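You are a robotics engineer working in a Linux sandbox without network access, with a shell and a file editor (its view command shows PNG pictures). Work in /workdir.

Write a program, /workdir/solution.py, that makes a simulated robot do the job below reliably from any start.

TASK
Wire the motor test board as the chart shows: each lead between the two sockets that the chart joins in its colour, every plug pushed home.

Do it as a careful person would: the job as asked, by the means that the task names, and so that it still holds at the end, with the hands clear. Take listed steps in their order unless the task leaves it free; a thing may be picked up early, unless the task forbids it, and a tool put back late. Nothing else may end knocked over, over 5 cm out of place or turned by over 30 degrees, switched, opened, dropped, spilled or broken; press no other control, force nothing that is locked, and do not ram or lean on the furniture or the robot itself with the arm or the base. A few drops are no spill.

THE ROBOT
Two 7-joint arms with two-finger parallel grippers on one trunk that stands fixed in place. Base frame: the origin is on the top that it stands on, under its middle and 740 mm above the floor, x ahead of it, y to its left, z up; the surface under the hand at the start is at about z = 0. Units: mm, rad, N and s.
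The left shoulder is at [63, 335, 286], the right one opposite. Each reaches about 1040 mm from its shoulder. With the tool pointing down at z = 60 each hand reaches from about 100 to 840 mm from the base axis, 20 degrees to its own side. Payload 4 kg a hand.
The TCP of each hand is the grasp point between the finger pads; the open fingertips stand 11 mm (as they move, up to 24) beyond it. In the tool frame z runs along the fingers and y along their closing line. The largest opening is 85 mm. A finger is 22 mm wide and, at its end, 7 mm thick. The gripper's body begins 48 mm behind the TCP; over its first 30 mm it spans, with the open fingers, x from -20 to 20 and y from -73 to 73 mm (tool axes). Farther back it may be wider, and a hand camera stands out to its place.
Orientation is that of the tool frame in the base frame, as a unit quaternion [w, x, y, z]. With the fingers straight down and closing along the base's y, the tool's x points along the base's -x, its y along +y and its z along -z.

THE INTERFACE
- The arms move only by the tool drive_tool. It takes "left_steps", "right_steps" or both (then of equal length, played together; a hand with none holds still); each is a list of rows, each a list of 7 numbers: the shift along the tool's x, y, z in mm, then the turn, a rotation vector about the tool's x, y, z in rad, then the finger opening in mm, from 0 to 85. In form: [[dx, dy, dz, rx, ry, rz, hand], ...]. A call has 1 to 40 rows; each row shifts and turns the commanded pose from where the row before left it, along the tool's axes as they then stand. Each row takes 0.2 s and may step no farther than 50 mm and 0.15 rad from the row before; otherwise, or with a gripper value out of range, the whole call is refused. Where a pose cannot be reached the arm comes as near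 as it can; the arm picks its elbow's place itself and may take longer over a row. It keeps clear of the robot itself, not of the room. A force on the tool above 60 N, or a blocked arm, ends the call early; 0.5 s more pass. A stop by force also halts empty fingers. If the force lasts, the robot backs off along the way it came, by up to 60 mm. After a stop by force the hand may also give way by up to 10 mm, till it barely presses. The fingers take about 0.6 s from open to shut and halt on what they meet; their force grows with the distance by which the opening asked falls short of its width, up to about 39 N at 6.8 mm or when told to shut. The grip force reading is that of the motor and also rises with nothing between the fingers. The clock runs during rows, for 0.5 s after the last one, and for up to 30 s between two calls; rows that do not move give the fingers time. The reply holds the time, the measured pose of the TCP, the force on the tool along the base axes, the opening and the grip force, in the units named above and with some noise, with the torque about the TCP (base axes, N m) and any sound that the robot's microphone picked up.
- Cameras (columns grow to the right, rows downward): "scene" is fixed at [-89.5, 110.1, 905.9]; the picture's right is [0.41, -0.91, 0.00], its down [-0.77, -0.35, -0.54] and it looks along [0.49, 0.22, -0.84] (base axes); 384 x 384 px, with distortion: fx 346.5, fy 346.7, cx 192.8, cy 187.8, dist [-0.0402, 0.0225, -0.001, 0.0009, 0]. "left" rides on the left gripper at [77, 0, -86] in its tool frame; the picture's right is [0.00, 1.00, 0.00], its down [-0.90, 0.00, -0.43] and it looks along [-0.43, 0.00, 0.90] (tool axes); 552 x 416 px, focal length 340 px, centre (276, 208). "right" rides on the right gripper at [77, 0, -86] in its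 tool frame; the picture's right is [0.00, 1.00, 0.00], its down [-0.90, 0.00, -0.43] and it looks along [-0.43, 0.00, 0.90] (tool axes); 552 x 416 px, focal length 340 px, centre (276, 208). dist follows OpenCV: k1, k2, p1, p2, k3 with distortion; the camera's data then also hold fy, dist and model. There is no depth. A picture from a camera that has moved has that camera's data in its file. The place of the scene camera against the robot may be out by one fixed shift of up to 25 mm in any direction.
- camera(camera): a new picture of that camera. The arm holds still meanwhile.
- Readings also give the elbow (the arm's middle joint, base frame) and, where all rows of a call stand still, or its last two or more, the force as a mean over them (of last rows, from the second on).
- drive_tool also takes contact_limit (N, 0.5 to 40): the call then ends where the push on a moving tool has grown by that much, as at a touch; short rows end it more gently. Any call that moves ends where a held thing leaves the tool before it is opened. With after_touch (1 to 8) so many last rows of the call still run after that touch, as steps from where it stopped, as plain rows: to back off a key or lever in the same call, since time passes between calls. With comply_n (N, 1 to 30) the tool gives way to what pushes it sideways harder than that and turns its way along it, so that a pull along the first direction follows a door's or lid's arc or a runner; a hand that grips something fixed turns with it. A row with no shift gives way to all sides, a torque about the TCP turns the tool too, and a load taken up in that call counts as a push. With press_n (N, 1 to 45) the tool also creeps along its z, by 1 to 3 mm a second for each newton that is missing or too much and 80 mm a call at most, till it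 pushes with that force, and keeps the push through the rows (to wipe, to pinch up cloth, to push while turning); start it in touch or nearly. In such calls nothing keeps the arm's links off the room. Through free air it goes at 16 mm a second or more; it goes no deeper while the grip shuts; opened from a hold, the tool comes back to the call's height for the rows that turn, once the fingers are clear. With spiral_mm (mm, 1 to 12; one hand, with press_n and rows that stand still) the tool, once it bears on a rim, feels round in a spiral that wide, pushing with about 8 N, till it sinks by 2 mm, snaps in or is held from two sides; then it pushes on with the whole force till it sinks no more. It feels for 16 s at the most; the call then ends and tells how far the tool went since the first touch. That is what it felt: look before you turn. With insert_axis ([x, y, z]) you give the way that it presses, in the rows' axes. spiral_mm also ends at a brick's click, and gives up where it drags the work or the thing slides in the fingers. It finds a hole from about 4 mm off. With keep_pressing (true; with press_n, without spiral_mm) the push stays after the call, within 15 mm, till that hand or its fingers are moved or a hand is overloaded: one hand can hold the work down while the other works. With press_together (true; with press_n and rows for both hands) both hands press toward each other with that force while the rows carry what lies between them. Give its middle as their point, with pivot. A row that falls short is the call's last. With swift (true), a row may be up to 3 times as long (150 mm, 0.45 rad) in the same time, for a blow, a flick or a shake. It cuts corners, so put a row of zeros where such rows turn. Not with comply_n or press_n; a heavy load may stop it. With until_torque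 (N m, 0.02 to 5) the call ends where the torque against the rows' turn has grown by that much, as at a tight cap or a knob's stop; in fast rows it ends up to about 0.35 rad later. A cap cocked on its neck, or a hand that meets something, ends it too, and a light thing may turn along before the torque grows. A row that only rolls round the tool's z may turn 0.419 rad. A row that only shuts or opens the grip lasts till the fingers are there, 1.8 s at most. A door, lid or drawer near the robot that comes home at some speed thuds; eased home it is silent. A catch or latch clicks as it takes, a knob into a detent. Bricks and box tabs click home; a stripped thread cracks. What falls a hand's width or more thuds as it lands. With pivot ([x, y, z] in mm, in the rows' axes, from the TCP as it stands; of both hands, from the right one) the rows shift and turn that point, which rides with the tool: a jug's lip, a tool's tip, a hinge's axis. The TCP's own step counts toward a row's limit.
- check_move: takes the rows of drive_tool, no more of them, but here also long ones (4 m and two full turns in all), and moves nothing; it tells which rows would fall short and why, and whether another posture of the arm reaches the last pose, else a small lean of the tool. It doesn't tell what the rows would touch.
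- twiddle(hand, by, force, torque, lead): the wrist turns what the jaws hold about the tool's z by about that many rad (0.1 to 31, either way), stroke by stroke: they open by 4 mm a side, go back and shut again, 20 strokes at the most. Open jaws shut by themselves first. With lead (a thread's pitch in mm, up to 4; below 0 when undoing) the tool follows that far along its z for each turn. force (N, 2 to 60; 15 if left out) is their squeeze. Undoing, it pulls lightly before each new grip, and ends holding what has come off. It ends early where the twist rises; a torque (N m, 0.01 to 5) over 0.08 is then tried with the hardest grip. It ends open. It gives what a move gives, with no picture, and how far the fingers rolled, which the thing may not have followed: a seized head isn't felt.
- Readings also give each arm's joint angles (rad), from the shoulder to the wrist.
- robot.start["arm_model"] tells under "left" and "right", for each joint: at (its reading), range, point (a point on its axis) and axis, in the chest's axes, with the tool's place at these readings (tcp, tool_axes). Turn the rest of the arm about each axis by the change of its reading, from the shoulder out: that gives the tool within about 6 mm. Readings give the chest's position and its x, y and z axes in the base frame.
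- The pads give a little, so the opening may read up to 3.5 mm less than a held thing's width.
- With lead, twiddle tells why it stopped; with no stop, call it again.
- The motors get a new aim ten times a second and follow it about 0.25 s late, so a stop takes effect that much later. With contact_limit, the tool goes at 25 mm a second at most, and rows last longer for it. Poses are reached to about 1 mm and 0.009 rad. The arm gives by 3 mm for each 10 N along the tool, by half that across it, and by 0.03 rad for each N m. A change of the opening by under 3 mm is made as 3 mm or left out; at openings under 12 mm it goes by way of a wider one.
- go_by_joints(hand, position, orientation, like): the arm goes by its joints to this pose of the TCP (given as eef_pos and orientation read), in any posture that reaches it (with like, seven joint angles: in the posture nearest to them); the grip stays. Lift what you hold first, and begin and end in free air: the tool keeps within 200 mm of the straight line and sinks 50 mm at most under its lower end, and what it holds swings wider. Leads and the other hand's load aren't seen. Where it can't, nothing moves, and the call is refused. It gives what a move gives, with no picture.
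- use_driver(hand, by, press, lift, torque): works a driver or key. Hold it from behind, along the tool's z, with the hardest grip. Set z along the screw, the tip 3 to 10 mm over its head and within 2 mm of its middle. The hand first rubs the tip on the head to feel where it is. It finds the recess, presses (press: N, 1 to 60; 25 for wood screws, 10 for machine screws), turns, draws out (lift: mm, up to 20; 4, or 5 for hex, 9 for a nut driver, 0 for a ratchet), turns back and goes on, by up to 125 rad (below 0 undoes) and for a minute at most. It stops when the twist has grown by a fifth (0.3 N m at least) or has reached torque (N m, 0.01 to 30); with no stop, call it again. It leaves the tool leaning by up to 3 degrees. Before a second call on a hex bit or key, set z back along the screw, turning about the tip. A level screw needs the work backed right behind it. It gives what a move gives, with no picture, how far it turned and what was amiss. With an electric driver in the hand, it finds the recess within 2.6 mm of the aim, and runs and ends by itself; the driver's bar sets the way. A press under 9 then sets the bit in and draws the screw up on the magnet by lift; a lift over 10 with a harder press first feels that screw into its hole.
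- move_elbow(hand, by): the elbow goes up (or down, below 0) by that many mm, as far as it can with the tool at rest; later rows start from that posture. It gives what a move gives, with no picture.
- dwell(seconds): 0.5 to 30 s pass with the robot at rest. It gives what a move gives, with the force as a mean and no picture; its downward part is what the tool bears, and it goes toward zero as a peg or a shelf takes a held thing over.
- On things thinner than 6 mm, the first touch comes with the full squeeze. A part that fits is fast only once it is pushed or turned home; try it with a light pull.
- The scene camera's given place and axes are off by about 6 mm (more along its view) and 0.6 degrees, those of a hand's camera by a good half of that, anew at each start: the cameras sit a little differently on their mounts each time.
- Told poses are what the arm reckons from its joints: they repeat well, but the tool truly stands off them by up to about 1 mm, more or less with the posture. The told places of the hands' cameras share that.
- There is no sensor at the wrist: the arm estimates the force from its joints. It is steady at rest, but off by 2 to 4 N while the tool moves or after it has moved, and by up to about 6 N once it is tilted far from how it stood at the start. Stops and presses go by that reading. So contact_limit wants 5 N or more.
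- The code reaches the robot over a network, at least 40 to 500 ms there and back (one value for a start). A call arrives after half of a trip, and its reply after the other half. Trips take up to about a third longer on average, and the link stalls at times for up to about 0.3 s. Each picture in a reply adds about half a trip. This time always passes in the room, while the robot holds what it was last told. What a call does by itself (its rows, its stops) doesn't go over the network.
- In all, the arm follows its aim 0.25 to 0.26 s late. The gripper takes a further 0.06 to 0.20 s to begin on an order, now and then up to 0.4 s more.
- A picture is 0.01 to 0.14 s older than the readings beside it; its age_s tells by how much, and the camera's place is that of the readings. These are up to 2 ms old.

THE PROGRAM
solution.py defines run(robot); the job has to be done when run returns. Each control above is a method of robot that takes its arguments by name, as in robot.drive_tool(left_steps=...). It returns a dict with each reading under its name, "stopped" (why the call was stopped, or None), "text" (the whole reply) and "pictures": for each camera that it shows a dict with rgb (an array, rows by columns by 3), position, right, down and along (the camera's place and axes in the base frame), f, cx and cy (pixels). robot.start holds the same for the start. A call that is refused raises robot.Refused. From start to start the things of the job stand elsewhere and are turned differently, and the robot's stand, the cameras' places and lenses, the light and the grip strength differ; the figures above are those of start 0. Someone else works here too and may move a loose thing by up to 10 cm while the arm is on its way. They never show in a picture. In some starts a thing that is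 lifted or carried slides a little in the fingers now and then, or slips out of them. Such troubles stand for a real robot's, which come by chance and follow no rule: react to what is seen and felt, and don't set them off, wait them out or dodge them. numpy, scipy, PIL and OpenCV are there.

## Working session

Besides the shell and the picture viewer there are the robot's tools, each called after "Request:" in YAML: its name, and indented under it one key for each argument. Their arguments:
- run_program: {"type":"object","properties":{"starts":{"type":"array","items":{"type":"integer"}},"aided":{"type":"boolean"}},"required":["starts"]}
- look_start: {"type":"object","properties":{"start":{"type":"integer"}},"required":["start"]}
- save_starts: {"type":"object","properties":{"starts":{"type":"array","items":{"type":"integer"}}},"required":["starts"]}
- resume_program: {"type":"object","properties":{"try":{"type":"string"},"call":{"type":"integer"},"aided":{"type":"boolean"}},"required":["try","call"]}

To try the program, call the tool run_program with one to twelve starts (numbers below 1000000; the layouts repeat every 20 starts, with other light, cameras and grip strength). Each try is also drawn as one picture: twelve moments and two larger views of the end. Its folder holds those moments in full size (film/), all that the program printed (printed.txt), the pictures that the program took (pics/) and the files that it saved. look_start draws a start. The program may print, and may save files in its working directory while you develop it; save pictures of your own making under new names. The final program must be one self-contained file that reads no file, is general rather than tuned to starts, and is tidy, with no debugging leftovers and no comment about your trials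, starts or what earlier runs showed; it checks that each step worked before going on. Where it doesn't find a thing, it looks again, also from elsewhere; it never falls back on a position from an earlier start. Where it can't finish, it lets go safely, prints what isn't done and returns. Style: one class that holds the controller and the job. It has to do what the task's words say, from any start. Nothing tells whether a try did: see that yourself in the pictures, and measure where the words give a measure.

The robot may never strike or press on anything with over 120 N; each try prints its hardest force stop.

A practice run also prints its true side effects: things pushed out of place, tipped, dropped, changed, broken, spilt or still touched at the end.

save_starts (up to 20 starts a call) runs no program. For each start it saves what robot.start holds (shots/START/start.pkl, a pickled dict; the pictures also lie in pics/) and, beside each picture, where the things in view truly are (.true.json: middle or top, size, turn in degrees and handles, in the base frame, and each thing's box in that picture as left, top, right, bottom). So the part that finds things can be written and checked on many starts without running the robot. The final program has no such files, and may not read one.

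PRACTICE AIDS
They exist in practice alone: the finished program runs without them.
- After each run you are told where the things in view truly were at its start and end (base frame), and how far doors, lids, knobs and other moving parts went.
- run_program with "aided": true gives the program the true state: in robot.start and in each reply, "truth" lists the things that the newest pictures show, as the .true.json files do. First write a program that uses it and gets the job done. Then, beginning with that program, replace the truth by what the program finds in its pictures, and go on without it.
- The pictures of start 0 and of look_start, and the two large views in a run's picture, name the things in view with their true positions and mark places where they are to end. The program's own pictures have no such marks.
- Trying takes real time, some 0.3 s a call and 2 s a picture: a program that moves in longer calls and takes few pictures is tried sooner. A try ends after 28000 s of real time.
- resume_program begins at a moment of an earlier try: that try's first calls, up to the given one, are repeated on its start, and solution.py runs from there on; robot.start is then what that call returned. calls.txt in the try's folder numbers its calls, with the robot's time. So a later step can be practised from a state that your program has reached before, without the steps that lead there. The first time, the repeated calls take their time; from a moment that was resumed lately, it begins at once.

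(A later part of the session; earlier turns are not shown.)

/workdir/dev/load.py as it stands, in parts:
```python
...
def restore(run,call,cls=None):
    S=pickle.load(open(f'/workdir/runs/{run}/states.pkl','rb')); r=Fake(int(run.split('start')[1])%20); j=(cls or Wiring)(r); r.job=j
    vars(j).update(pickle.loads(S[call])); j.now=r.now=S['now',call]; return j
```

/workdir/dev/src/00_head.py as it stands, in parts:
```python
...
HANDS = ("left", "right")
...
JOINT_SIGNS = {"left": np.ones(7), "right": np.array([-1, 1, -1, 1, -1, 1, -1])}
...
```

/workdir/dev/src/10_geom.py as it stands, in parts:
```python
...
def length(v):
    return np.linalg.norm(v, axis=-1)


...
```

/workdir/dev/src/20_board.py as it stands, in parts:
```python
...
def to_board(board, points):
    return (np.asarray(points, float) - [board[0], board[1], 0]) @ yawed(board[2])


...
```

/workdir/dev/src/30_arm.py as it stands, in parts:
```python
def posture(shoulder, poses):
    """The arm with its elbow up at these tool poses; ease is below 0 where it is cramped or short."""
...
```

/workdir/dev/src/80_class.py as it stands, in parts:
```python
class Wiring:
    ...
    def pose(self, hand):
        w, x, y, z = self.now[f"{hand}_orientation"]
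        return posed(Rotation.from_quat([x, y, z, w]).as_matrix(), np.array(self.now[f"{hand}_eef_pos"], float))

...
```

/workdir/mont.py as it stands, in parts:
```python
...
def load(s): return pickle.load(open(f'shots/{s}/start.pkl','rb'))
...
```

View /workdir/view/a.png

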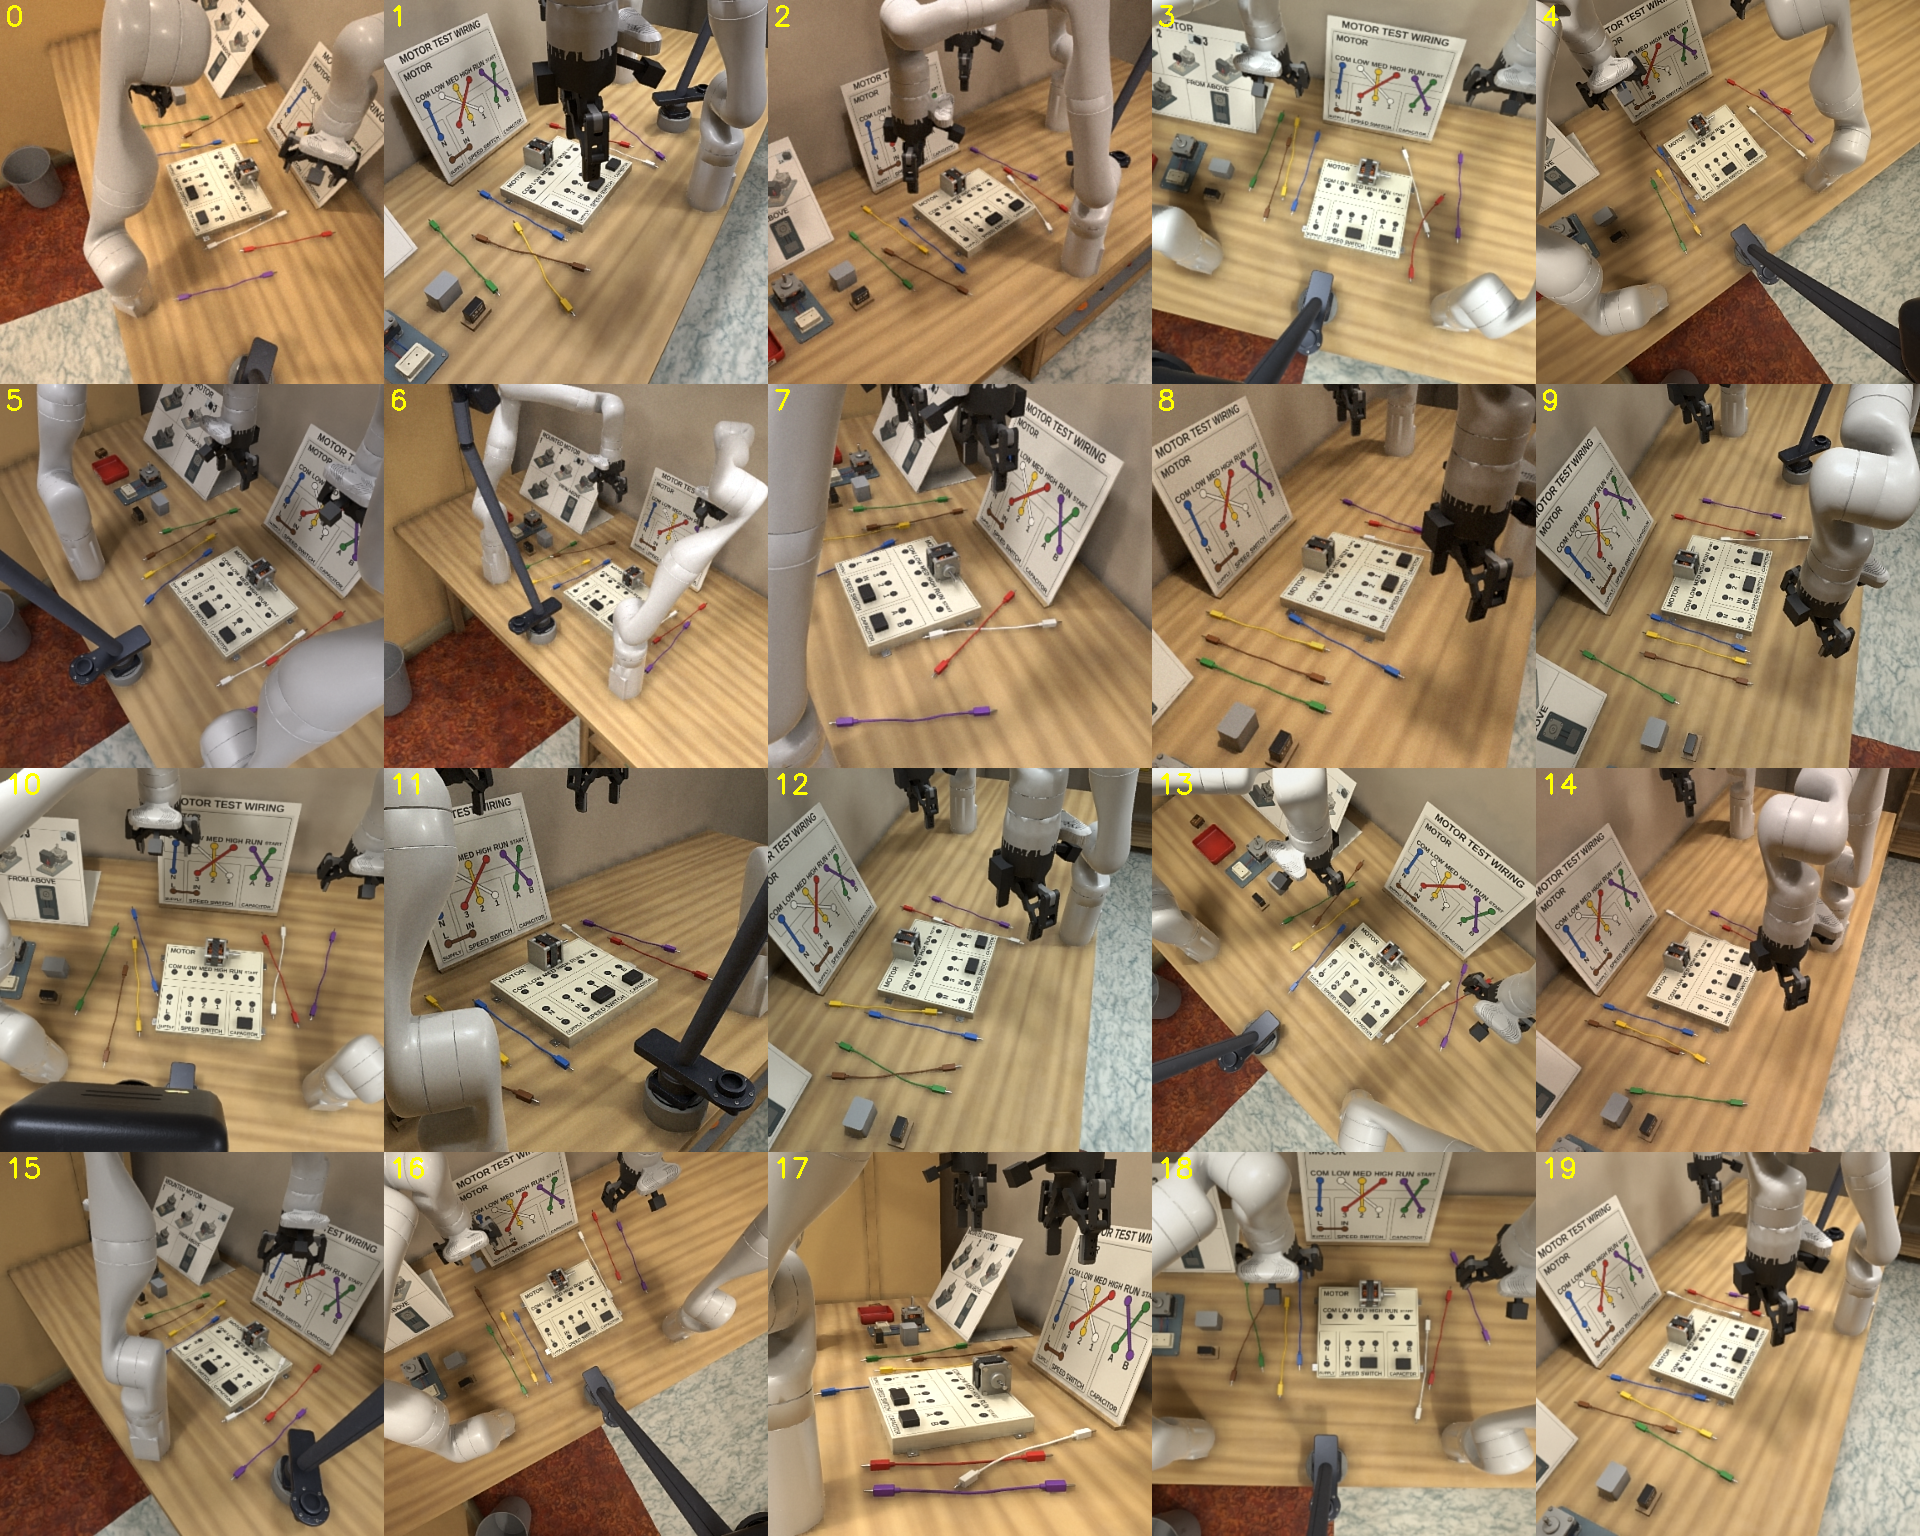

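```bash
cd /workdir/dev && export OMP_NUM_THREADS=1 && cat > t_elb.py <<'E'
from load import *
for run in sys.argv[1:]:
    S=pickle.load(open(f'/workdir/runs/{run}/states.pkl','rb'))
    for c in [k for k in S if isinstance(k,int)]:
        j=restore(run,c)
        for h in HANDS:
            a=posture(j.shoulder[h],j.pose(h)); e=np.array(j.now[h+'_elbow']); q=np.array(j.now[h+'_joint angles'])*JOINT_SIGNS[h]
            if length(e-a.elbow)>45: print(run,c,h,'drift',round(length(e-a.elbow)),'q',q,'model',a.joints,'ease %.2f'%a.ease,'elbow',to_board(j.board,e).round())
E
python t_elb.py 022_start14 022_start21 022_start22 022_start28 022_start35 022_start3 | cut -c1-230; head -5 ../runs/022_start14/calls.txt; sed -n 280,296p ../runs/022_start14/calls.txt | cut -c1-200
```

```text
022_start14 42 left drift 86 q [ 0.07  0.69  0.74  1.02 -0.44  1.58 -1.67] model [-0.25  0.64  0.    0.99  0.    1.52 -1.96] ease 0.24 elbow [-72. -91. 608.]
022_start14 56 left drift 119 q [ 0.69 -0.36  0.65  2.13 -0.21  1.17 -1.82] model [-0.24 -0.24  0.    2.11 -0.46  1.29 -1.46] ease 0.33 elbow [-419. -280.  680.]
022_start14 60 left drift 93 q [ 0.41  0.49  0.71  1.76 -0.89  1.53 -0.7 ] model [-0.07  0.44  0.    1.74 -0.69  1.31 -0.93] ease 0.61 elbow [ -87. -192.  654.]
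022_start14 75 left drift 82 q [ 0.73  0.36  0.8   1.7  -0.68  1.4  -1.05] model [ 0.16  0.31  0.    1.66 -0.46  1.25 -1.29] ease 0.67 elbow [-120. -257.  677.]
022_start14 92 left drift 136 q [ 0.09  0.63  0.89  1.72 -0.66  1.3  -0.37] model [-0.46  0.51  0.    1.7  -0.23  1.1  -0.81] ease 0.72 elbow [ -82. -105.  622.]
022_start14 105 left drift 50 q [-1.04  0.25  0.71  1.47 -0.16  1.48  0.18] model [-1.57  0.21  0.    1.46 -0.    1.47  0.  ] ease 0.45 elbow [-308. -172.  693.]
022_start14 137 right drift 104 q [-0.6   0.42  0.86  1.83 -0.85  0.91 -1.78] model [-1.25  0.29  0.    1.84 -0.44  0.73 -2.12] ease 0.43 elbow [ 231. -578.  672.]
022_start14 140 right drift 56 q [-1.01  0.32  0.51  2.15 -1.33  0.73 -1.14] model [-1.44  0.28  0.    2.16 -1.2   0.58 -1.22] ease 0.28 elbow [ 170. -612.  686.]
022_start14 172 right drift 76 q [-0.72  0.36  0.68  1.84 -0.76  0.84 -1.86] model [-1.25  0.29  0.    1.85 -0.45  0.71 -2.12] ease 0.41 elbow [ 210. -595.  680.]
022_start14 184 left drift 83 q [-0.03  0.78  0.53  1.42 -0.72  1.54 -0.5 ] model [-0.31  0.74  0.    1.4  -0.44  1.38 -0.74] ease 0.52 elbow [-73. -52. 583.]
022_start14 184 right drift 59 q [-1.16  0.87  0.36  1.2  -0.95  1.09 -1.49] model [-1.35  0.84  0.    1.2  -0.67  0.98 -1.63] ease 0.37 elbow [  80. -442.  560.]
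022_start14 196 left drift 73 q [-0.91  0.28  0.91  1.46 -0.22  1.5   0.25] model [-1.56  0.22  0.    1.45  0.01  1.48 -0.  ] ease 0.44 elbow [-295. -152.  688.]
022_start14 203 left drift 68 q [-0.04  0.73  0.5   1.22 -0.43  1.67 -1.08] model [-0.28  0.71  0.    1.2  -0.18  1.61 -1.31] ease 0.31 elbow [-84. -61. 597.]
022_start14 213 left drift 52 q [-1.04  0.25  0.72  1.47 -0.17  1.49  0.19] model [-1.57  0.21  0.    1.46 -0.    1.47  0.  ] ease 0.45 elbow [-307. -169.  692.]
022_start14 288 right drift 107 q [-0.13  0.59  0.64  2.02  1.33  0.61  0.79] model [-0.6   0.48  0.    2.04  1.52  0.93  0.72] ease 0.40 elbow [ 340. -563.  639.]
022_start14 358 right drift 54 q [-1.19  0.27 -0.68  1.38  0.36  1.37  2.33] model [-0.71  0.25  0.    1.37  0.15  1.32  2.52] ease 0.45 elbow [ 153. -630.  690.]
022_start14 386 right drift 53 q [-1.19  0.27 -0.68  1.38  0.36  1.37  2.33] model [-0.71  0.25  0.    1.37  0.15  1.32  2.52] ease 0.45 elbow [ 154. -629.  690.]
022_start14 468 right drift 60 q [-1.23  0.28 -0.75  1.39  0.38  1.37  2.3 ] model [-0.7   0.24  0.    1.37  0.15  1.31  2.52] ease 0.45 elbow [ 148. -629.  689.]
022_start14 493 right drift 56 q [-1.19  0.24 -0.72  1.83  0.61  0.9   2.  ] model [-0.62  0.21  0.    1.81  0.38  0.81  2.23] ease 0.51 elbow [ 158. -642.  693.]
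022_start14 512 right drift 81 q [-1.36  0.39 -0.78  1.52  0.71  1.24  1.75] model [-0.85  0.33  0.    1.5   0.4   1.1   2.  ] ease 0.60 elbow [ 109. -599.  673.]
022_start14 524 right drift 98 q [-1.21  0.79 -0.62  1.41  1.1   0.92  1.73] model [-0.88  0.73  0.    1.39  0.57  0.66  2.05] ease 0.36 elbow [  76. -463.  579.]
022_start14 565 right drift 79 q [-1.45  0.67 -0.68  1.04  0.4   1.55  1.99] model [-1.15  0.63  0.    1.01  0.    1.5   2.26] ease 0.25 elbow [  34. -527.  612.]
022_start14 579 right drift 71 q [-1.28  0.26 -0.86  1.83  0.67  0.94  1.95] model [-0.62  0.21  0.    1.81  0.38  0.81  2.23] ease 0.51 elbow [ 145. -636.  691.]
022_start14 583 left drift 48 q [-0.31 -0.21 -0.41  1.82 -0.24  1.47 -1.9 ] model [ 0.26 -0.19  0.    1.82 -0.15  1.43 -2.07] ease 0.49 elbow [-321. -351.  697.]
022_start14 583 right drift 55 q [-1.05  0.32 -0.57  1.81  1.    1.1   1.32] model [-0.64  0.3   0.    1.8   0.84  0.94  1.47] ease 0.63 elbow [ 163. -607.  684.]
022_start14 602 right drift 70 q [-1.31  0.37 -0.69  1.53  0.68  1.21  1.77] model [-0.84  0.33  0.    1.51  0.41  1.09  2.  ] ease 0.60 elbow [ 120. -602.  677.]
022_start14 614 right drift 72 q [-1.    0.71 -0.46  1.55  1.1   1.03  1.24] model [-0.73  0.68  0.    1.55  0.82  0.83  1.42] ease 0.53 elbow [ 141. -467.  602.]
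022_start14 657 right drift 50 q [-1.19  0.34 -0.52  1.53  0.61  1.17  1.83] model [-0.84  0.33  0.    1.52  0.41  1.08  2.  ] ease 0.61 elbow [ 141. -605.  681.]
022_start14 661 right drift 74 q [-1.22  0.41 -0.72  1.35  0.4   1.37  2.33] model [-0.77  0.36  0.    1.33  0.1   1.3   2.58] ease 0.39 elbow [ 128. -582.  670.]
022_start14 674 right drift 51 q [-1.14  0.24 -0.67  1.82  0.59  0.9   2.02] model [-0.62  0.21  0.    1.81  0.38  0.81  2.23] ease 0.51 elbow [ 163. -641.  694.]
022_start14 687 left drift 46 q [-0.52  0.38  0.41  2.12 -0.7   1.22 -0.47] model [-0.82  0.37  0.    2.11 -0.62  1.12 -0.62] ease 0.33 elbow [-237. -118.  675.]
022_start14 687 right drift 59 q [-1.03  0.71 -0.38  1.51  1.    0.87  1.54] model [-0.82  0.7   0.    1.5   0.71  0.72  1.73] ease 0.42 elbow [ 130. -471.  602.]
022_start14 699 left drift 50 q [-1.05  0.25  0.7   1.47 -0.16  1.49  0.18] model [-1.57  0.21  0.    1.46  0.    1.47 -0.  ] ease 0.45 elbow [-308. -171.  693.]
022_start14 715 left drift 51 q [ 0.07  0.68  0.47  0.95 -0.29  1.57 -2.11] model [-0.12  0.67  0.    0.93  0.    1.55 -2.3 ] ease 0.21 elbow [-75. -94. 611.]
022_start14 733 left drift 70 q [ 0.38 -0.29  0.47  2.13 -0.32  1.22 -1.65] model [-0.25 -0.24  0.    2.11 -0.46  1.29 -1.45] ease 0.33 elbow [-385. -315.  689.]
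022_start14 737 left drift 49 q [ 0.21  0.45  0.41  1.75 -0.8   1.42 -0.81] model [-0.06  0.44  0.    1.73 -0.68  1.31 -0.94] ease 0.61 elbow [-122. -168.  664.]
022_start14 737 right drift 62 q [-1.16  0.39 -0.62  1.35  0.35  1.35  2.36] model [-0.77  0.36  0.    1.33  0.09  1.3   2.58] ease 0.39 elbow [ 139. -585.  673.]
022_start14 772 left drift 82 q [-0.2   0.77  0.56  1.29 -0.52  1.43 -0.42] model [-0.47  0.73  0.    1.27 -0.18  1.34 -0.69] ease 0.42 elbow [-113.  -23.  585.]
022_start14 772 right drift 62 q [-1.18  0.86 -0.44  1.13  0.75  0.7   2.44] model [-0.98  0.84  0.    1.11  0.22  0.6   2.77] ease 0.20 elbow [  77. -441.  558.]
022_start14 792 left drift 58 q [-0.48  0.74 -0.38  1.2   0.03  1.59 -1.47] model [-0.28  0.7   0.    1.2  -0.18  1.61 -1.31] ease 0.31 elbow [-195.   -3.  599.]
022_start21 62 right drift 48 q [-1.07  0.5  -0.49  1.02  0.34  1.52  2.49] model [-0.83  0.49  0.    1.01  0.08  1.49  2.67] ease 0.25 elbow [  94. -391.  653.]
022_start21 137 right drift 99 q [-0.58 -0.29  0.62  2.34 -0.28  0.42 -2.47] model [-1.47 -0.23  0.    2.35 -0.8   0.6  -1.87] ease 0.08 elbow [ 130. -714.  688.]
022_start21 152 right drift 93 q [ 1.93 -0.43  2.43  1.46  0.69  1.19  1.93] model [-0.8   0.35  0.    1.47  0.35  1.03  2.24] ease 0.57 elbow [  59. -435.  667.]
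022_start21 155 right drift 86 q [ 1.94 -0.61  2.42  0.89  0.53  1.64  2.25] model [-0.95  0.55  0.    0.91  0.1   1.54  2.53] ease 0.20 elbow [  31. -374.  628.]
022_start21 183 right drift 75 q [ 1.53 -0.56  2.69  1.76 -0.49  0.63 -1.69] model [-1.37  0.53  0.    1.77 -0.81  0.79 -1.37] ease 0.49 elbow [ -31. -451.  641.]
022_start21 196 right drift 77 q [ 1.71 -0.18  1.98  1.61  0.16  1.47 -0.26] model [-0.53  0.07  0.    1.63 -0.    1.45  0.01] ease 0.47 elbow [  88. -535.  699.]
022_start21 203 left drift 54 q [-0.7   0.3  -0.56  1.98 -0.32  1.01 -0.2 ] model [-0.24  0.25  0.    1.99 -0.48  1.07 -0.04] ease 0.45 elbow [-319.   -6.  689.]
022_start21 203 right drift 91 q [ 1.65 -0.21  1.88  1.6   0.2   1.48 -0.31] model [-0.52  0.07  0.    1.63  0.    1.45  0.  ] ease 0.47 elbow [  77. -528.  696.]
022_start21 213 right drift 120 q [ 1.39 -0.48  2.23  1.43  0.38  1.42 -1.44] model [-1.24  0.36  0.    1.45  0.    1.34 -1.04] ease 0.55 elbow [ -25. -492.  657.]
022_start21 229 left drift 52 q [-0.36  0.34 -0.51  1.55 -0.28  1.36 -1.37] model [ 0.02  0.3   0.    1.56 -0.43  1.41 -1.23] ease 0.51 elbow [-272.    3.  683.]
022_start21 229 right drift 69 q [ 2.08 -0.32  2.57  1.57  0.55  1.04  2.15] model [-0.71  0.28  0.    1.58  0.3   0.94  2.41] ease 0.56 elbow [  93. -464.  684.]
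022_start21 233 right drift 75 q [ 2.11 -0.33  2.52  1.81  1.03  0.99  1.46] model [-0.63  0.28  0.    1.83  0.84  0.77  1.66] ease 0.47 elbow [  98. -459.  683.]
022_start21 246 right drift 93 q [ 1.93 -0.42  2.43  1.47  0.69  1.18  1.93] model [-0.8   0.35  0.    1.48  0.36  1.02  2.23] ease 0.58 elbow [  59. -438.  668.]
022_start21 258 left drift 66 q [-0.42  0.41 -0.52  1.95  0.02  1.01 -0.79] model [-0.02  0.36  0.    1.96 -0.2   1.03 -0.57] ease 0.48 elbow [-269.   31.  672.]
022_start21 258 right drift 115 q [ 2.04 -0.59  2.45  1.82  1.14  1.01  1.18] model [-0.7   0.5   0.    1.84  0.82  0.69  1.46] ease 0.39 elbow [  57. -371.  634.]
022_start21 277 left drift 68 q [-0.79  0.33 -0.67  1.97 -0.27  1.   -0.25] model [-0.24  0.25  0.    1.99 -0.48  1.08 -0.04] ease 0.46 elbow [-329.    4.  686.]
022_start21 277 right drift 91 q [ 1.67 -0.21  1.89  1.6   0.21  1.48 -0.31] model [-0.52  0.07  0.    1.63  0.01  1.44 -0.  ] ease 0.48 elbow [  77. -527.  696.]
022_start21 288 right drift 68 q [ 2.08 -0.16  2.07  1.31  0.14  1.75 -1.84] model [-0.26  0.07  0.    1.34 -0.    1.73 -1.6 ] ease 0.19 elbow [ 113. -524.  700.]
022_start21 303 right drift 92 q [ 1.93 -0.43  2.43  1.45  0.69  1.19  1.93] model [-0.81  0.35  0.    1.47  0.34  1.03  2.24] ease 0.57 elbow [  59. -436.  667.]
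022_start21 307 right drift 100 q [ 1.98 -0.57  2.33  1.    0.53  1.59  2.34] model [-0.83  0.48  0.    1.02  0.08  1.48  2.66] ease 0.26 elbow [  45. -382.  638.]
022_start21 322 right drift 95 q [ 1.93 -0.37  2.34  1.56  0.66  1.1   2.07] model [-0.71  0.28  0.    1.58  0.3   0.94  2.41] ease 0.56 elbow [  68. -456.  677.]
022_start21 334 right drift 109 q [ 2.04 -0.49  2.43  1.98  1.08  1.03  0.99] model [-0.66  0.41  0.    2.    0.84  0.73  1.26] ease 0.43 elbow [  67. -402.  654.]
022_start21 347 left drift 57 q [-1.    0.26  0.78  1.47 -0.18  1.49  0.2 ] model [-1.57  0.21  0.    1.46  0.    1.47 -0.  ] ease 0.45 elbow [-353.  -18.  692.]
022_start21 354 right drift 89 q [ 1.67 -0.2   1.89  1.6   0.2   1.47 -0.31] model [-0.52  0.07  0.    1.63  0.    1.44 -0.01] ease 0.48 elbow [  79. -529.  697.]
022_start21 363 left drift 66 q [ 0.15  0.74  0.61  0.88 -0.4   1.61 -1.8 ] model [-0.08  0.71  0.    0.86 -0.    1.57 -2.03] ease 0.17 elbow [-96.  49. 594.]
022_start21 363 right drift 89 q [ 1.67 -0.2   1.89  1.6   0.2   1.47 -0.31] model [-0.52  0.07  0.    1.63  0.    1.44 -0.01] ease 0.48 elbow [  79. -529.  697.]
022_start21 378 right drift 88 q [ 1.95 -0.41  2.45  1.47  0.69  1.17  1.93] model [-0.8   0.35  0.    1.48  0.36  1.02  2.22] ease 0.58 elbow [  64. -438.  669.]
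022_start21 382 right drift 92 q [ 1.92 -0.5   2.38  1.1   0.49  1.57  2.14] model [-0.88  0.42  0.    1.11  0.11  1.47  2.44] ease 0.31 elbow [  46. -412.  653.]
022_start21 397 right drift 84 q [ 1.98 -0.33  2.41  1.59  0.67  1.17  1.83] model [-0.7   0.26  0.    1.61  0.39  1.02  2.1 ] ease 0.68 elbow [  80. -467.  683.]
022_start21 409 left drift 64 q [ 0.32  0.36  0.58  2.11 -0.62  1.24 -0.41] model [-0.11  0.33  0.    2.09 -0.49  1.12 -0.62] ease 0.35 elbow [-189.  -51.  678.]
022_start21 409 right drift 111 q [ 2.14 -0.62  2.49  1.72  1.    1.2   0.97] model [-0.64  0.54  0.    1.74  0.71  0.92  1.25] ease 0.62 elbow [  76. -352.  626.]
022_start21 421 left drift 94 q [-0.79  0.32  1.1   1.48 -0.29  1.51  0.32] model [-1.57  0.21  0.    1.47 -0.    1.46 -0.  ] ease 0.46 elbow [-333.   12.  683.]
022_start21 428 right drift 89 q [ 1.68 -0.21  1.91  1.6   0.2   1.48 -0.31] model [-0.52  0.07  0.    1.63  0.    1.45 -0.01] ease 0.47 elbow [  79. -527.  696.]
022_start21 438 right drift 89 q [ 1.68 -0.21  1.9   1.6   0.2   1.48 -0.31] model [-0.52  0.07  0.    1.63  0.    1.45 -0.01] ease 0.47 elbow [  79. -527.  696.]
022_start21 455 right drift 91 q [ 1.94 -0.42  2.44  1.46  0.7   1.18  1.92] model [-0.8   0.35  0.    1.48  0.36  1.02  2.22] ease 0.58 elbow [  61. -436.  668.]
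022_start21 459 right drift 92 q [ 1.92 -0.5   2.39  1.09  0.48  1.57  2.14] model [-0.88  0.43  0.    1.11  0.11  1.47  2.45] ease 0.31 elbow [  46. -412.  653.]
022_start21 474 right drift 84 q [ 1.98 -0.33  2.42  1.59  0.66  1.16  1.83] model [-0.7   0.26  0.    1.61  0.39  1.02  2.11] ease 0.69 elbow [  80. -466.  683.]
022_start21 486 left drift 113 q [ 0.09  0.63  0.71  1.8  -0.88  1.35 -0.56] model [-0.37  0.55  0.    1.78 -0.59  1.1  -0.85] ease 0.65 elbow [-134.   42.  623.]
022_start21 486 right drift 92 q [ 2.32 -1.    2.52  0.94  1.09  1.46  1.28] model [-0.64  0.94  0.    0.96  0.6   1.22  1.48] ease 0.22 elbow [ 115. -235.  510.]
022_start21 498 left drift 91 q [-0.8   0.32  1.08  1.47 -0.28  1.51  0.31] model [-1.56  0.21  0.    1.46  0.    1.47 -0.  ] ease 0.45 elbow [-334.   10.  684.]
022_start21 498 right drift 48 q [ 2.06 -0.12  2.42  1.6   0.07  1.46 -0.17] model [-0.53  0.07  0.    1.62 -0.    1.45 -0.  ] ease 0.47 elbow [ 116. -544.  703.]
022_start21 505 right drift 86 q [ 1.67 -0.2   1.92  1.6   0.18  1.48 -0.29] model [-0.53  0.07  0.    1.62 -0.01  1.45  0.01] ease 0.47 elbow [  80. -530.  697.]
022_start21 514 right drift 86 q [ 1.67 -0.2   1.92  1.6   0.18  1.48 -0.29] model [-0.53  0.07  0.    1.63 -0.01  1.45  0.01] ease 0.47 elbow [  80. -530.  697.]
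022_start21 529 right drift 94 q [ 1.92 -0.43  2.41  1.46  0.7   1.19  1.93] model [-0.8   0.35  0.    1.47  0.35  1.02  2.23] ease 0.57 elbow [  57. -436.  667.]
022_start21 533 left drift 61 q [ 0.15  0.45  0.52  1.62 -0.76  1.61 -0.78] model [-0.18  0.43  0.    1.6  -0.62  1.48 -0.95] ease 0.44 elbow [-176.  -10.  663.]
022_start21 533 right drift 101 q [ 1.98 -0.57  2.32  0.99  0.54  1.59  2.34] model [-0.83  0.49  0.    1.01  0.08  1.49  2.67] ease 0.26 elbow [  45. -381.  637.]
022_start21 550 left drift 53 q [ 0.44  0.31  0.59  1.58 -0.57  1.5  -1.07] model [ 0.02  0.29  0.    1.56 -0.43  1.41 -1.23] ease 0.51 elbow [-201.  -75.  685.]
022_start21 550 right drift 97 q [ 1.92 -0.37  2.33  1.56  0.66  1.09  2.06] model [-0.71  0.28  0.    1.58  0.3   0.93  2.4 ] ease 0.57 elbow [  67. -457.  677.]
022_start21 563 left drift 92 q [-0.1   0.61  0.6   1.78 -0.61  1.41 -0.24] model [-0.48  0.56  0.    1.78 -0.39  1.26 -0.53] ease 0.65 elbow [-173.   68.  628.]
022_start21 563 right drift 114 q [ 1.97 -0.69  2.5   1.63  1.18  0.97  1.39] model [-0.83  0.61  0.    1.64  0.78  0.64  1.68] ease 0.34 elbow [  28. -345.  607.]
022_start21 575 left drift 76 q [-0.87  0.29  0.96  1.48 -0.23  1.5   0.26] model [-1.57  0.21  0.    1.47  0.    1.47 -0.01] ease 0.45 elbow [-341.   -4.  688.]
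022_start21 575 right drift 47 q [ 2.02 -0.11  2.39  1.6   0.07  1.46 -0.16] model [-0.53  0.07  0.    1.62 -0.01  1.45  0.01] ease 0.47 elbow [ 116. -547.  703.]
022_start22 90 left drift 58 q [ 0.18  0.34  0.56  2.14 -0.62  1.21 -0.45] model [-0.25  0.31  0.    2.14 -0.51  1.1  -0.64] ease 0.30 elbow [-209.   12.  682.]
022_start22 103 left drift 66 q [-0.67  0.28  0.87  1.47 -0.22  1.5   0.24] model [-1.31  0.21  0.    1.47 -0.01  1.47  0.01] ease 0.45 elbow [-316.   45.  689.]
022_start22 141 left drift 59 q [ 0.07  0.41 -0.58  1.21  0.06  1.67 -1.13] model [ 0.43  0.35  0.    1.22 -0.14  1.67 -0.97] ease 0.25 elbow [-206.   37.  674.]
022_start22 156 left drift 74 q [-0.05  0.61 -0.57  1.16 -0.06  1.7  -1.  ] model [ 0.26  0.54  0.    1.18 -0.31  1.73 -0.78] ease 0.19 elbow [-169.  105.  634.]
022_start22 168 left drift 91 q [-0.22  0.7  -0.53  1.62 -0.12  1.24 -0.9 ] model [ 0.12  0.63  0.    1.64 -0.41  1.31 -0.62] ease 0.61 elbow [-184.  156.  610.]
022_start22 188 left drift 48 q [-0.74  0.22 -0.64  2.09 -0.37  0.97 -0.22] model [-0.17  0.15  0.    2.11 -0.51  1.02 -0.08] ease 0.33 elbow [-325.   12.  698.]
022_start22 198 right drift 72 q [-1.82  0.35 -0.75  1.55  0.25  1.33  2.04] model [-1.3   0.31  0.    1.52 -0.    1.31  2.3 ] ease 0.61 elbow [  21. -458.  679.]
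022_start22 214 left drift 48 q [-0.36  0.22 -0.66  1.71 -0.32  1.26 -1.49] model [ 0.19  0.16  0.    1.73 -0.45  1.31 -1.37] ease 0.61 elbow [-292.   10.  697.]
022_start22 218 right drift 65 q [-1.16  0.3  -0.71  1.87  1.05  0.95  1.46] model [-0.63  0.26  0.    1.86  0.85  0.77  1.64] ease 0.47 elbow [ 104. -419.  687.]
022_start22 233 right drift 76 q [-1.3   0.38 -0.74  1.53  0.68  1.13  1.96] model [-0.8   0.33  0.    1.52  0.37  1.    2.21] ease 0.61 elbow [  73. -399.  676.]
022_start22 245 left drift 86 q [-0.57  0.52 -0.57  1.99 -0.17  1.09 -0.76] model [-0.14  0.44  0.    2.01 -0.4   1.16 -0.49] ease 0.43 elbow [-285.  126.  654.]
022_start22 245 right drift 63 q [-0.96  0.47 -0.47  2.    1.14  0.89  1.01] model [-0.63  0.45  0.    1.99  0.97  0.7   1.16] ease 0.40 elbow [ 116. -348.  659.]
022_start22 265 left drift 55 q [-0.8   0.23 -0.72  2.09 -0.35  0.96 -0.23] model [-0.17  0.15  0.    2.12 -0.51  1.02 -0.07] ease 0.32 elbow [-332.   16.  697.]
022_start22 290 left drift 53 q [-0.41  0.23 -0.72  1.72 -0.31  1.25 -1.51] model [ 0.19  0.16  0.    1.74 -0.46  1.3  -1.36] ease 0.62 elbow [-295.   14.  696.]
022_start22 321 left drift 89 q [-0.3   0.36 -0.8   2.1   0.05  0.92 -1.04] model [ 0.35  0.25  0.    2.13 -0.24  0.95 -0.71] ease 0.32 elbow [-262.   57.  681.]
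022_start22 334 left drift 62 q [-0.93  0.27  0.87  1.47 -0.2   1.5   0.22] model [-1.57  0.21  0.    1.46  0.    1.47 -0.01] ease 0.45 elbow [-347.   40.  690.]
022_start22 350 left drift 88 q [ 0.35  0.55  0.74  1.27 -0.36  1.46 -2.04] model [-0.06  0.48  0.    1.26 -0.    1.4  -2.34] ease 0.41 elbow [-125.   26.  643.]
022_start22 370 left drift 49 q [ 0.34  0.3   0.54  1.84 -0.77  1.47 -0.85] model [-0.06  0.27  0.    1.83 -0.68  1.35 -0.99] ease 0.57 elbow [-211.  -15.  687.]
022_start22 399 left drift 64 q [ 0.41  0.52  0.46  1.8  -0.49  1.45 -0.51] model [ 0.1   0.5   0.    1.79 -0.36  1.36 -0.72] ease 0.56 elbow [-128.    9.  649.]
022_start22 411 left drift 71 q [-0.63  0.28  0.93  1.47 -0.23  1.5   0.25] model [-1.31  0.21  0.    1.46 -0.    1.47  0.  ] ease 0.45 elbow [-312.   48.  688.]
022_start22 475 left drift 63 q [-0.17  0.54  0.45  1.84 -0.66  1.39 -0.47] model [-0.48  0.51  0.    1.84 -0.52  1.27 -0.66] ease 0.60 elbow [-204.  107.  646.]
022_start22 487 left drift 49 q [-0.75  0.24  0.74  1.48 -0.16  1.48  0.18] model [-1.31  0.2   0.    1.47 -0.    1.46 -0.  ] ease 0.46 elbow [-326.   31.  693.]
022_start22 551 left drift 58 q [-0.23  0.44  0.46  2.06 -0.58  1.22 -0.35] model [-0.56  0.41  0.    2.06 -0.46  1.11 -0.54] ease 0.38 elbow [-232.   83.  665.]
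022_start28 44 left drift 58 q [ 0.19  0.77  0.58  0.8  -0.39  1.65 -2.21] model [-0.01  0.75  0.    0.78 -0.    1.61 -2.41] ease 0.13 elbow [-82. -53. 584.]
022_start28 97 left drift 59 q [ 0.02  0.57  0.42  1.63 -0.42  1.22 -0.48] model [-0.24  0.55  0.    1.62 -0.21  1.15 -0.7 ] ease 0.70 elbow [-160.  -61.  638.]
022_start28 109 left drift 52 q [-1.01  0.25  0.75  1.46 -0.17  1.5   0.19] model [-1.57  0.21  0.    1.46  0.    1.48  0.  ] ease 0.44 elbow [-354. -123.  693.]
022_start28 142 left drift 60 q [ 0.09  0.58 -0.41  1.43 -0.14  1.42 -0.95] model [ 0.35  0.54  0.    1.44 -0.33  1.46 -0.78] ease 0.46 elbow [-152.  -75.  640.]
022_start28 162 right drift 46 q [-1.18  0.51 -0.47  1.01  0.35  1.54  2.36] model [-0.95  0.5   0.    1.    0.1   1.51  2.52] ease 0.25 elbow [  72. -497.  652.]
022_start28 264 left drift 58 q [-0.55  0.71 -0.33  1.53 -0.18  1.34 -0.72] model [-0.33  0.67  0.    1.54 -0.36  1.39 -0.56] ease 0.53 elbow [-265.   39.  607.]
022_start28 283 left drift 72 q [-0.41  0.73 -0.48  1.25  0.04  1.54 -1.63] model [-0.16  0.68  0.    1.26 -0.22  1.56 -1.42] ease 0.36 elbow [-228.   35.  602.]
022_start28 341 right drift 45 q [-0.45  0.63  0.26  1.67  0.64  0.78  1.42] model [-0.63  0.61  0.    1.68  0.81  0.86  1.29] ease 0.56 elbow [ 232. -460.  627.]
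022_start35 25 left drift 73 q [ 2.15  0.15  2.37  2.12 -0.96  1.13 -2.48] model [ 0.01 -0.07  0.    2.1  -0.87  0.92 -2.66] ease 0.31 elbow [-294. -138.  701.]
022_start35 46 left drift 121 q [ 2.67 -0.58  2.13  1.37  0.49  1.45  0.15] model [ 0.16  0.43  0.    1.34 -0.    1.37  0.51] ease 0.47 elbow [-237.  139.  640.]
022_start35 60 left drift 55 q [ 2.29  0.13  2.63  2.01 -0.52  1.31 -1.33] model [-0.16 -0.09  0.    2.   -0.46  1.22 -1.51] ease 0.44 elbow [-302. -128.  703.]
022_start35 64 left drift 70 q [ 2.41 -0.35  2.34  1.85 -0.46  1.23 -1.16] model [-0.05  0.27  0.    1.83 -0.68  1.34 -0.99] ease 0.58 elbow [-298.   66.  683.]
022_start35 89 left drift 63 q [ 2.3  -0.36  2.49  2.15 -0.29  1.02 -0.83] model [-0.25  0.31  0.    2.13 -0.51  1.09 -0.64] ease 0.31 elbow [-314.   75.  680.]
022_start35 110 left drift 90 q [ 1.95 -0.3   1.98  2.14 -0.2   0.91 -0.37] model [-0.17  0.16  0.    2.12 -0.51  1.01 -0.07] ease 0.32 elbow [-357.   42.  690.]
022_start35 137 left drift 49 q [ 2.64 -0.24  2.29  1.73 -0.22  1.44 -1.09] model [ 0.26  0.19  0.    1.7  -0.38  1.49 -0.97] ease 0.43 elbow [-281.   15.  696.]
022_start35 141 left drift 92 q [ 2.93 -0.45  2.17  1.26  0.21  1.66 -1.23] model [ 0.43  0.34  0.    1.23 -0.14  1.67 -0.96] ease 0.25 elbow [-212.   69.  666.]
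022_start35 154 left drift 121 q [ 2.87 -0.69  2.16  1.2   0.16  1.7  -1.16] model [ 0.26  0.54  0.    1.18 -0.31  1.73 -0.79] ease 0.19 elbow [-179.  149.  614.]
022_start35 166 left drift 153 q [ 2.67 -0.81  2.25  1.65  0.13  1.24 -1.1 ] model [ 0.1   0.63  0.    1.63 -0.4   1.31 -0.61] ease 0.61 elbow [-215.  208.  581.]
022_start35 166 right drift 111 q [-1.83  0.69 -0.62  2.08 -0.81  0.25 -1.26] model [-1.41  0.62  0.    2.05 -1.32  0.59 -0.83] ease 0.29 elbow [ -88. -398.  609.]
022_start35 187 left drift 84 q [ 1.95 -0.28  1.99  2.14 -0.23  0.92 -0.35] model [-0.17  0.15  0.    2.12 -0.51  1.02 -0.07] ease 0.32 elbow [-354.   37.  691.]
022_start35 258 left drift 82 q [ 2.53 -0.38  2.34  2.08  0.08  0.96 -0.93] model [ 0.09  0.3   0.    2.06 -0.23  0.98 -0.64] ease 0.38 elbow [-280.   76.  678.]
022_start35 279 left drift 77 q [ 1.97 -0.27  2.03  2.14 -0.25  0.93 -0.33] model [-0.17  0.15  0.    2.12 -0.51  1.02 -0.07] ease 0.32 elbow [-349.   32.  693.]
022_start35 385 left drift 57 q [ 0.41  0.3   0.61  1.84 -0.78  1.48 -0.84] model [-0.05  0.28  0.    1.83 -0.68  1.35 -0.99] ease 0.57 elbow [-205.  -18.  686.]
022_start35 410 left drift 53 q [ 0.67  0.32  0.53  2.07 -0.38  1.03 -0.44] model [ 0.27  0.3   0.    2.05 -0.22  0.98 -0.66] ease 0.39 elbow [-189.  -52.  684.]
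022_start35 422 left drift 94 q [-0.54  0.32  1.1   1.48 -0.29  1.52  0.33] model [-1.32  0.21  0.    1.47 -0.    1.46  0.01] ease 0.46 elbow [-297.   65.  683.]
022_start35 457 left drift 53 q [ 0.38  0.3   0.58  1.84 -0.78  1.47 -0.85] model [-0.05  0.27  0.    1.83 -0.68  1.35 -1.  ] ease 0.57 elbow [-209.  -17.  687.]
022_start35 485 left drift 100 q [-0.03  0.59  0.65  1.86 -0.74  1.42 -0.34] model [-0.46  0.53  0.    1.85 -0.52  1.22 -0.62] ease 0.59 elbow [-164.  105.  633.]
022_start35 497 left drift 77 q [-0.6   0.29  0.97  1.48 -0.24  1.5   0.26] model [-1.31  0.21  0.    1.47 -0.    1.46 -0.  ] ease 0.46 elbow [-309.   52.  688.]
022_start35 558 left drift 90 q [-0.08  0.47  0.68  2.08 -0.63  1.27 -0.24] model [-0.57  0.41  0.    2.07 -0.45  1.11 -0.53] ease 0.37 elbow [-203.   79.  660.]
022_start35 570 left drift 68 q [-0.65  0.27  0.9   1.48 -0.22  1.5   0.25] model [-1.31  0.21  0.    1.47 -0.    1.47  0.01] ease 0.45 elbow [-315.   46.  690.]
022_start3 46 left drift 62 q [ 0.86 -0.29  2.25  1.47  0.22  1.48 -0.17] model [-1.57  0.2   0.    1.47 -0.    1.47  0.  ] ease 0.45 elbow [-283.  477.  691.]
022_start3 46 right drift 67 q [-0.82  0.83  0.59  0.72 -0.43  1.67 -2.05] model [-1.01  0.79  0.    0.7   0.    1.65 -2.24] ease 0.10 elbow [ -6. -60. 572.]
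022_start3 63 left drift 81 q [ 2.78 -0.32  2.11  1.71 -0.1   1.01 -2.15] model [ 0.49  0.21  0.    1.67 -0.44  1.08 -1.88] ease 0.74 elbow [-98. 410. 687.]
022_start3 66 left drift 196 q [ 3.06 -0.68  1.6   1.29  0.65  1.6  -2.87] model [ 0.71  0.33  0.    1.25 -0.13  1.45 -2.27] ease 0.41 elbow [ 40. 388. 616.]
022_start3 81 left drift 227 q [ 2.63 -0.67  1.52  1.71  0.48  1.09 -2.71] model [ 0.49  0.21  0.    1.67 -0.44  1.08 -1.89] ease 0.74 elbow [  7. 495. 621.]
022_start3 95 left drift 258 q [ 2.7  -0.9   1.8   1.96  0.35  0.9  -1.83] model [ 0.4   0.47  0.    1.92 -0.66  1.06 -0.83] ease 0.52 elbow [ 79. 506. 552.]
022_start3 109 left drift 47 q [ 0.96 -0.27  2.4   1.47  0.18  1.48 -0.12] model [-1.58  0.21  0.    1.47 -0.    1.47  0.01] ease 0.45 elbow [-269.  476.  693.]
022_start3 116 left drift 47 q [ 0.95 -0.27  2.4   1.47  0.18  1.48 -0.12] model [-1.58  0.21  0.    1.47 -0.    1.47  0.01] ease 0.45 elbow [-269.  476.  693.]
022_start3 116 right drift 61 q [-0.96  0.68  0.38  1.29 -0.33  1.6  -0.99] model [-1.16  0.66  0.    1.28 -0.15  1.57 -1.16] ease 0.35 elbow [-66. -69. 614.]
022_start3 125 left drift 47 q [ 0.95 -0.27  2.4   1.47  0.18  1.48 -0.12] model [-1.58  0.21  0.    1.47 -0.    1.47  0.01] ease 0.45 elbow [-269.  476.  693.]
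022_start3 141 left drift 66 q [ 2.65 -0.28  2.18  1.72 -0.19  1.41 -1.21] model [ 0.32  0.2   0.    1.69 -0.39  1.47 -1.03] ease 0.45 elbow [-116.  419.  692.]
022_start3 147 left drift 170 q [ 3.06 -0.61  1.65  1.2   0.56  1.67 -2.73] model [ 0.7   0.31  0.    1.16 -0.14  1.56 -2.21] ease 0.35 elbow [ 15. 387. 634.]
022_start3 163 left drift 225 q [ 2.63 -0.66  1.52  1.71  0.48  1.09 -2.71] model [ 0.5   0.21  0.    1.67 -0.43  1.08 -1.9 ] ease 0.74 elbow [  6. 493. 622.]
022_start3 166 left drift 299 q [ 2.38 -0.85  1.41  1.95  0.51  0.8  -2.61] model [ 0.25  0.21  0.    1.92 -0.83  1.   -1.36] ease 0.52 elbow [ 11. 589. 568.]
022_start3 166 right drift 51 q [-1.15  0.21 -0.82  1.47  0.32  1.47  1.89] model [-0.52  0.19  0.    1.43  0.15  1.43  2.07] ease 0.49 elbow [-177. -198.  696.]
022_start3 183 left drift 57 q [ 2.69 -0.26  2.25  1.71 -0.2   1.41 -1.19] model [ 0.33  0.2   0.    1.68 -0.39  1.47 -1.04] ease 0.45 elbow [-121.  411.  694.]
022_start3 195 left drift 141 q [ 3.06 -0.61  2.17  1.81  0.31  0.9  -2.01] model [ 0.62  0.44  0.    1.78 -0.33  0.92 -1.47] ease 0.62 elbow [ 16. 384. 634.]
022_start3 218 right drift 107 q [ 0.76  0.34 -1.18  1.48  0.31  1.53 -0.36] model [ 1.57  0.21  0.    1.46 -0.    1.47  0.  ] ease 0.45 elbow [-121. -387.  680.]
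022_start3 239 right drift 55 q [ 1.01  0.25 -0.76  1.47  0.17  1.49 -0.19] model [ 1.57  0.21  0.    1.46 -0.    1.47  0.  ] ease 0.45 elbow [-171. -374.  693.]
022_start3 308 right drift 55 q [ 1.02  0.25 -0.75  1.47  0.17  1.49 -0.2 ] model [ 1.57  0.21  0.    1.47  0.    1.47 -0.  ] ease 0.45 elbow [-171. -375.  693.]
022_start3 376 right drift 50 q [ 1.05  0.24 -0.7   1.47  0.15  1.49 -0.18] model [ 1.57  0.21  0.    1.46 -0.    1.47  0.  ] ease 0.45 elbow [-176. -374.  693.]
022_start3 382 right drift 50 q [ 1.05  0.24 -0.7   1.47  0.15  1.49 -0.18] model [ 1.57  0.21  0.    1.46 -0.    1.47  0.  ] ease 0.45 elbow [-176. -375.  694.]
022_start3 457 right drift 50 q [ 1.04  0.24 -0.71  1.48  0.15  1.47 -0.18] model [ 1.57  0.2   0.    1.48 -0.    1.46 -0.  ] ease 0.46 elbow [-176. -372.  694.]
022_start3 468 left drift 49 q [-1.04  0.25  0.71  1.47 -0.16  1.48  0.17] model [-1.57  0.21  0.    1.47 -0.    1.46 -0.  ] ease 0.46 elbow [-173.  475.  693.]
022_start3 486 right drift 61 q [-0.66  0.22 -0.85  1.98  0.88  1.32  1.01] model [0.03 0.19 0.   1.95 0.77 1.17 1.16] ease 0.49 elbow [-141. -226.  695.]
022_start3 529 right drift 67 q [ 0.41  0.26 -0.89  1.49  0.2   1.49 -0.24] model [ 1.06  0.2   0.    1.47  0.    1.46 -0.01] ease 0.46 elbow [-123. -332.  692.]
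022_start3 536 right drift 92 q [ 0.8   0.31 -1.08  1.48  0.27  1.52 -0.31] model [ 1.56  0.21  0.    1.46 -0.    1.47  0.01] ease 0.45 elbow [-134. -383.  684.]
022_start3 545 right drift 92 q [ 0.8   0.31 -1.08  1.48  0.27  1.52 -0.31] model [ 1.56  0.21  0.    1.46 -0.    1.47  0.01] ease 0.45 elbow [-134. -383.  684.]
022_start3 589 left drift 55 q [ 0.08  0.38 -0.43  2.08 -0.48  0.93 -0.95] model [ 0.43  0.34  0.    2.08 -0.64  1.01 -0.8 ] ease 0.36 elbow [-67. 374. 677.]
1 2.5 s drive_tool
2 5.6 s drive_tool
3 5.7 s camera
4 9.7 s drive_tool
5 9.8 s camera
280 497.6 s drive_tool
281 497.6 s camera
282 499.6 s drive_tool
283 499.7 s camera
284 501.8 s drive_tool
285 501.8 s camera
286 503.9 s drive_tool
287 503.9 s camera
288 507.5 s drive_tool
289 509.5 s drive_tool
290 509.6 s camera
291 511.3 s drive_tool
292 511.3 s camera
293 513.4 s drive_tool
294 513.5 s camera
295 516.5 s drive_tool
296 522.9 s drive_tool
```

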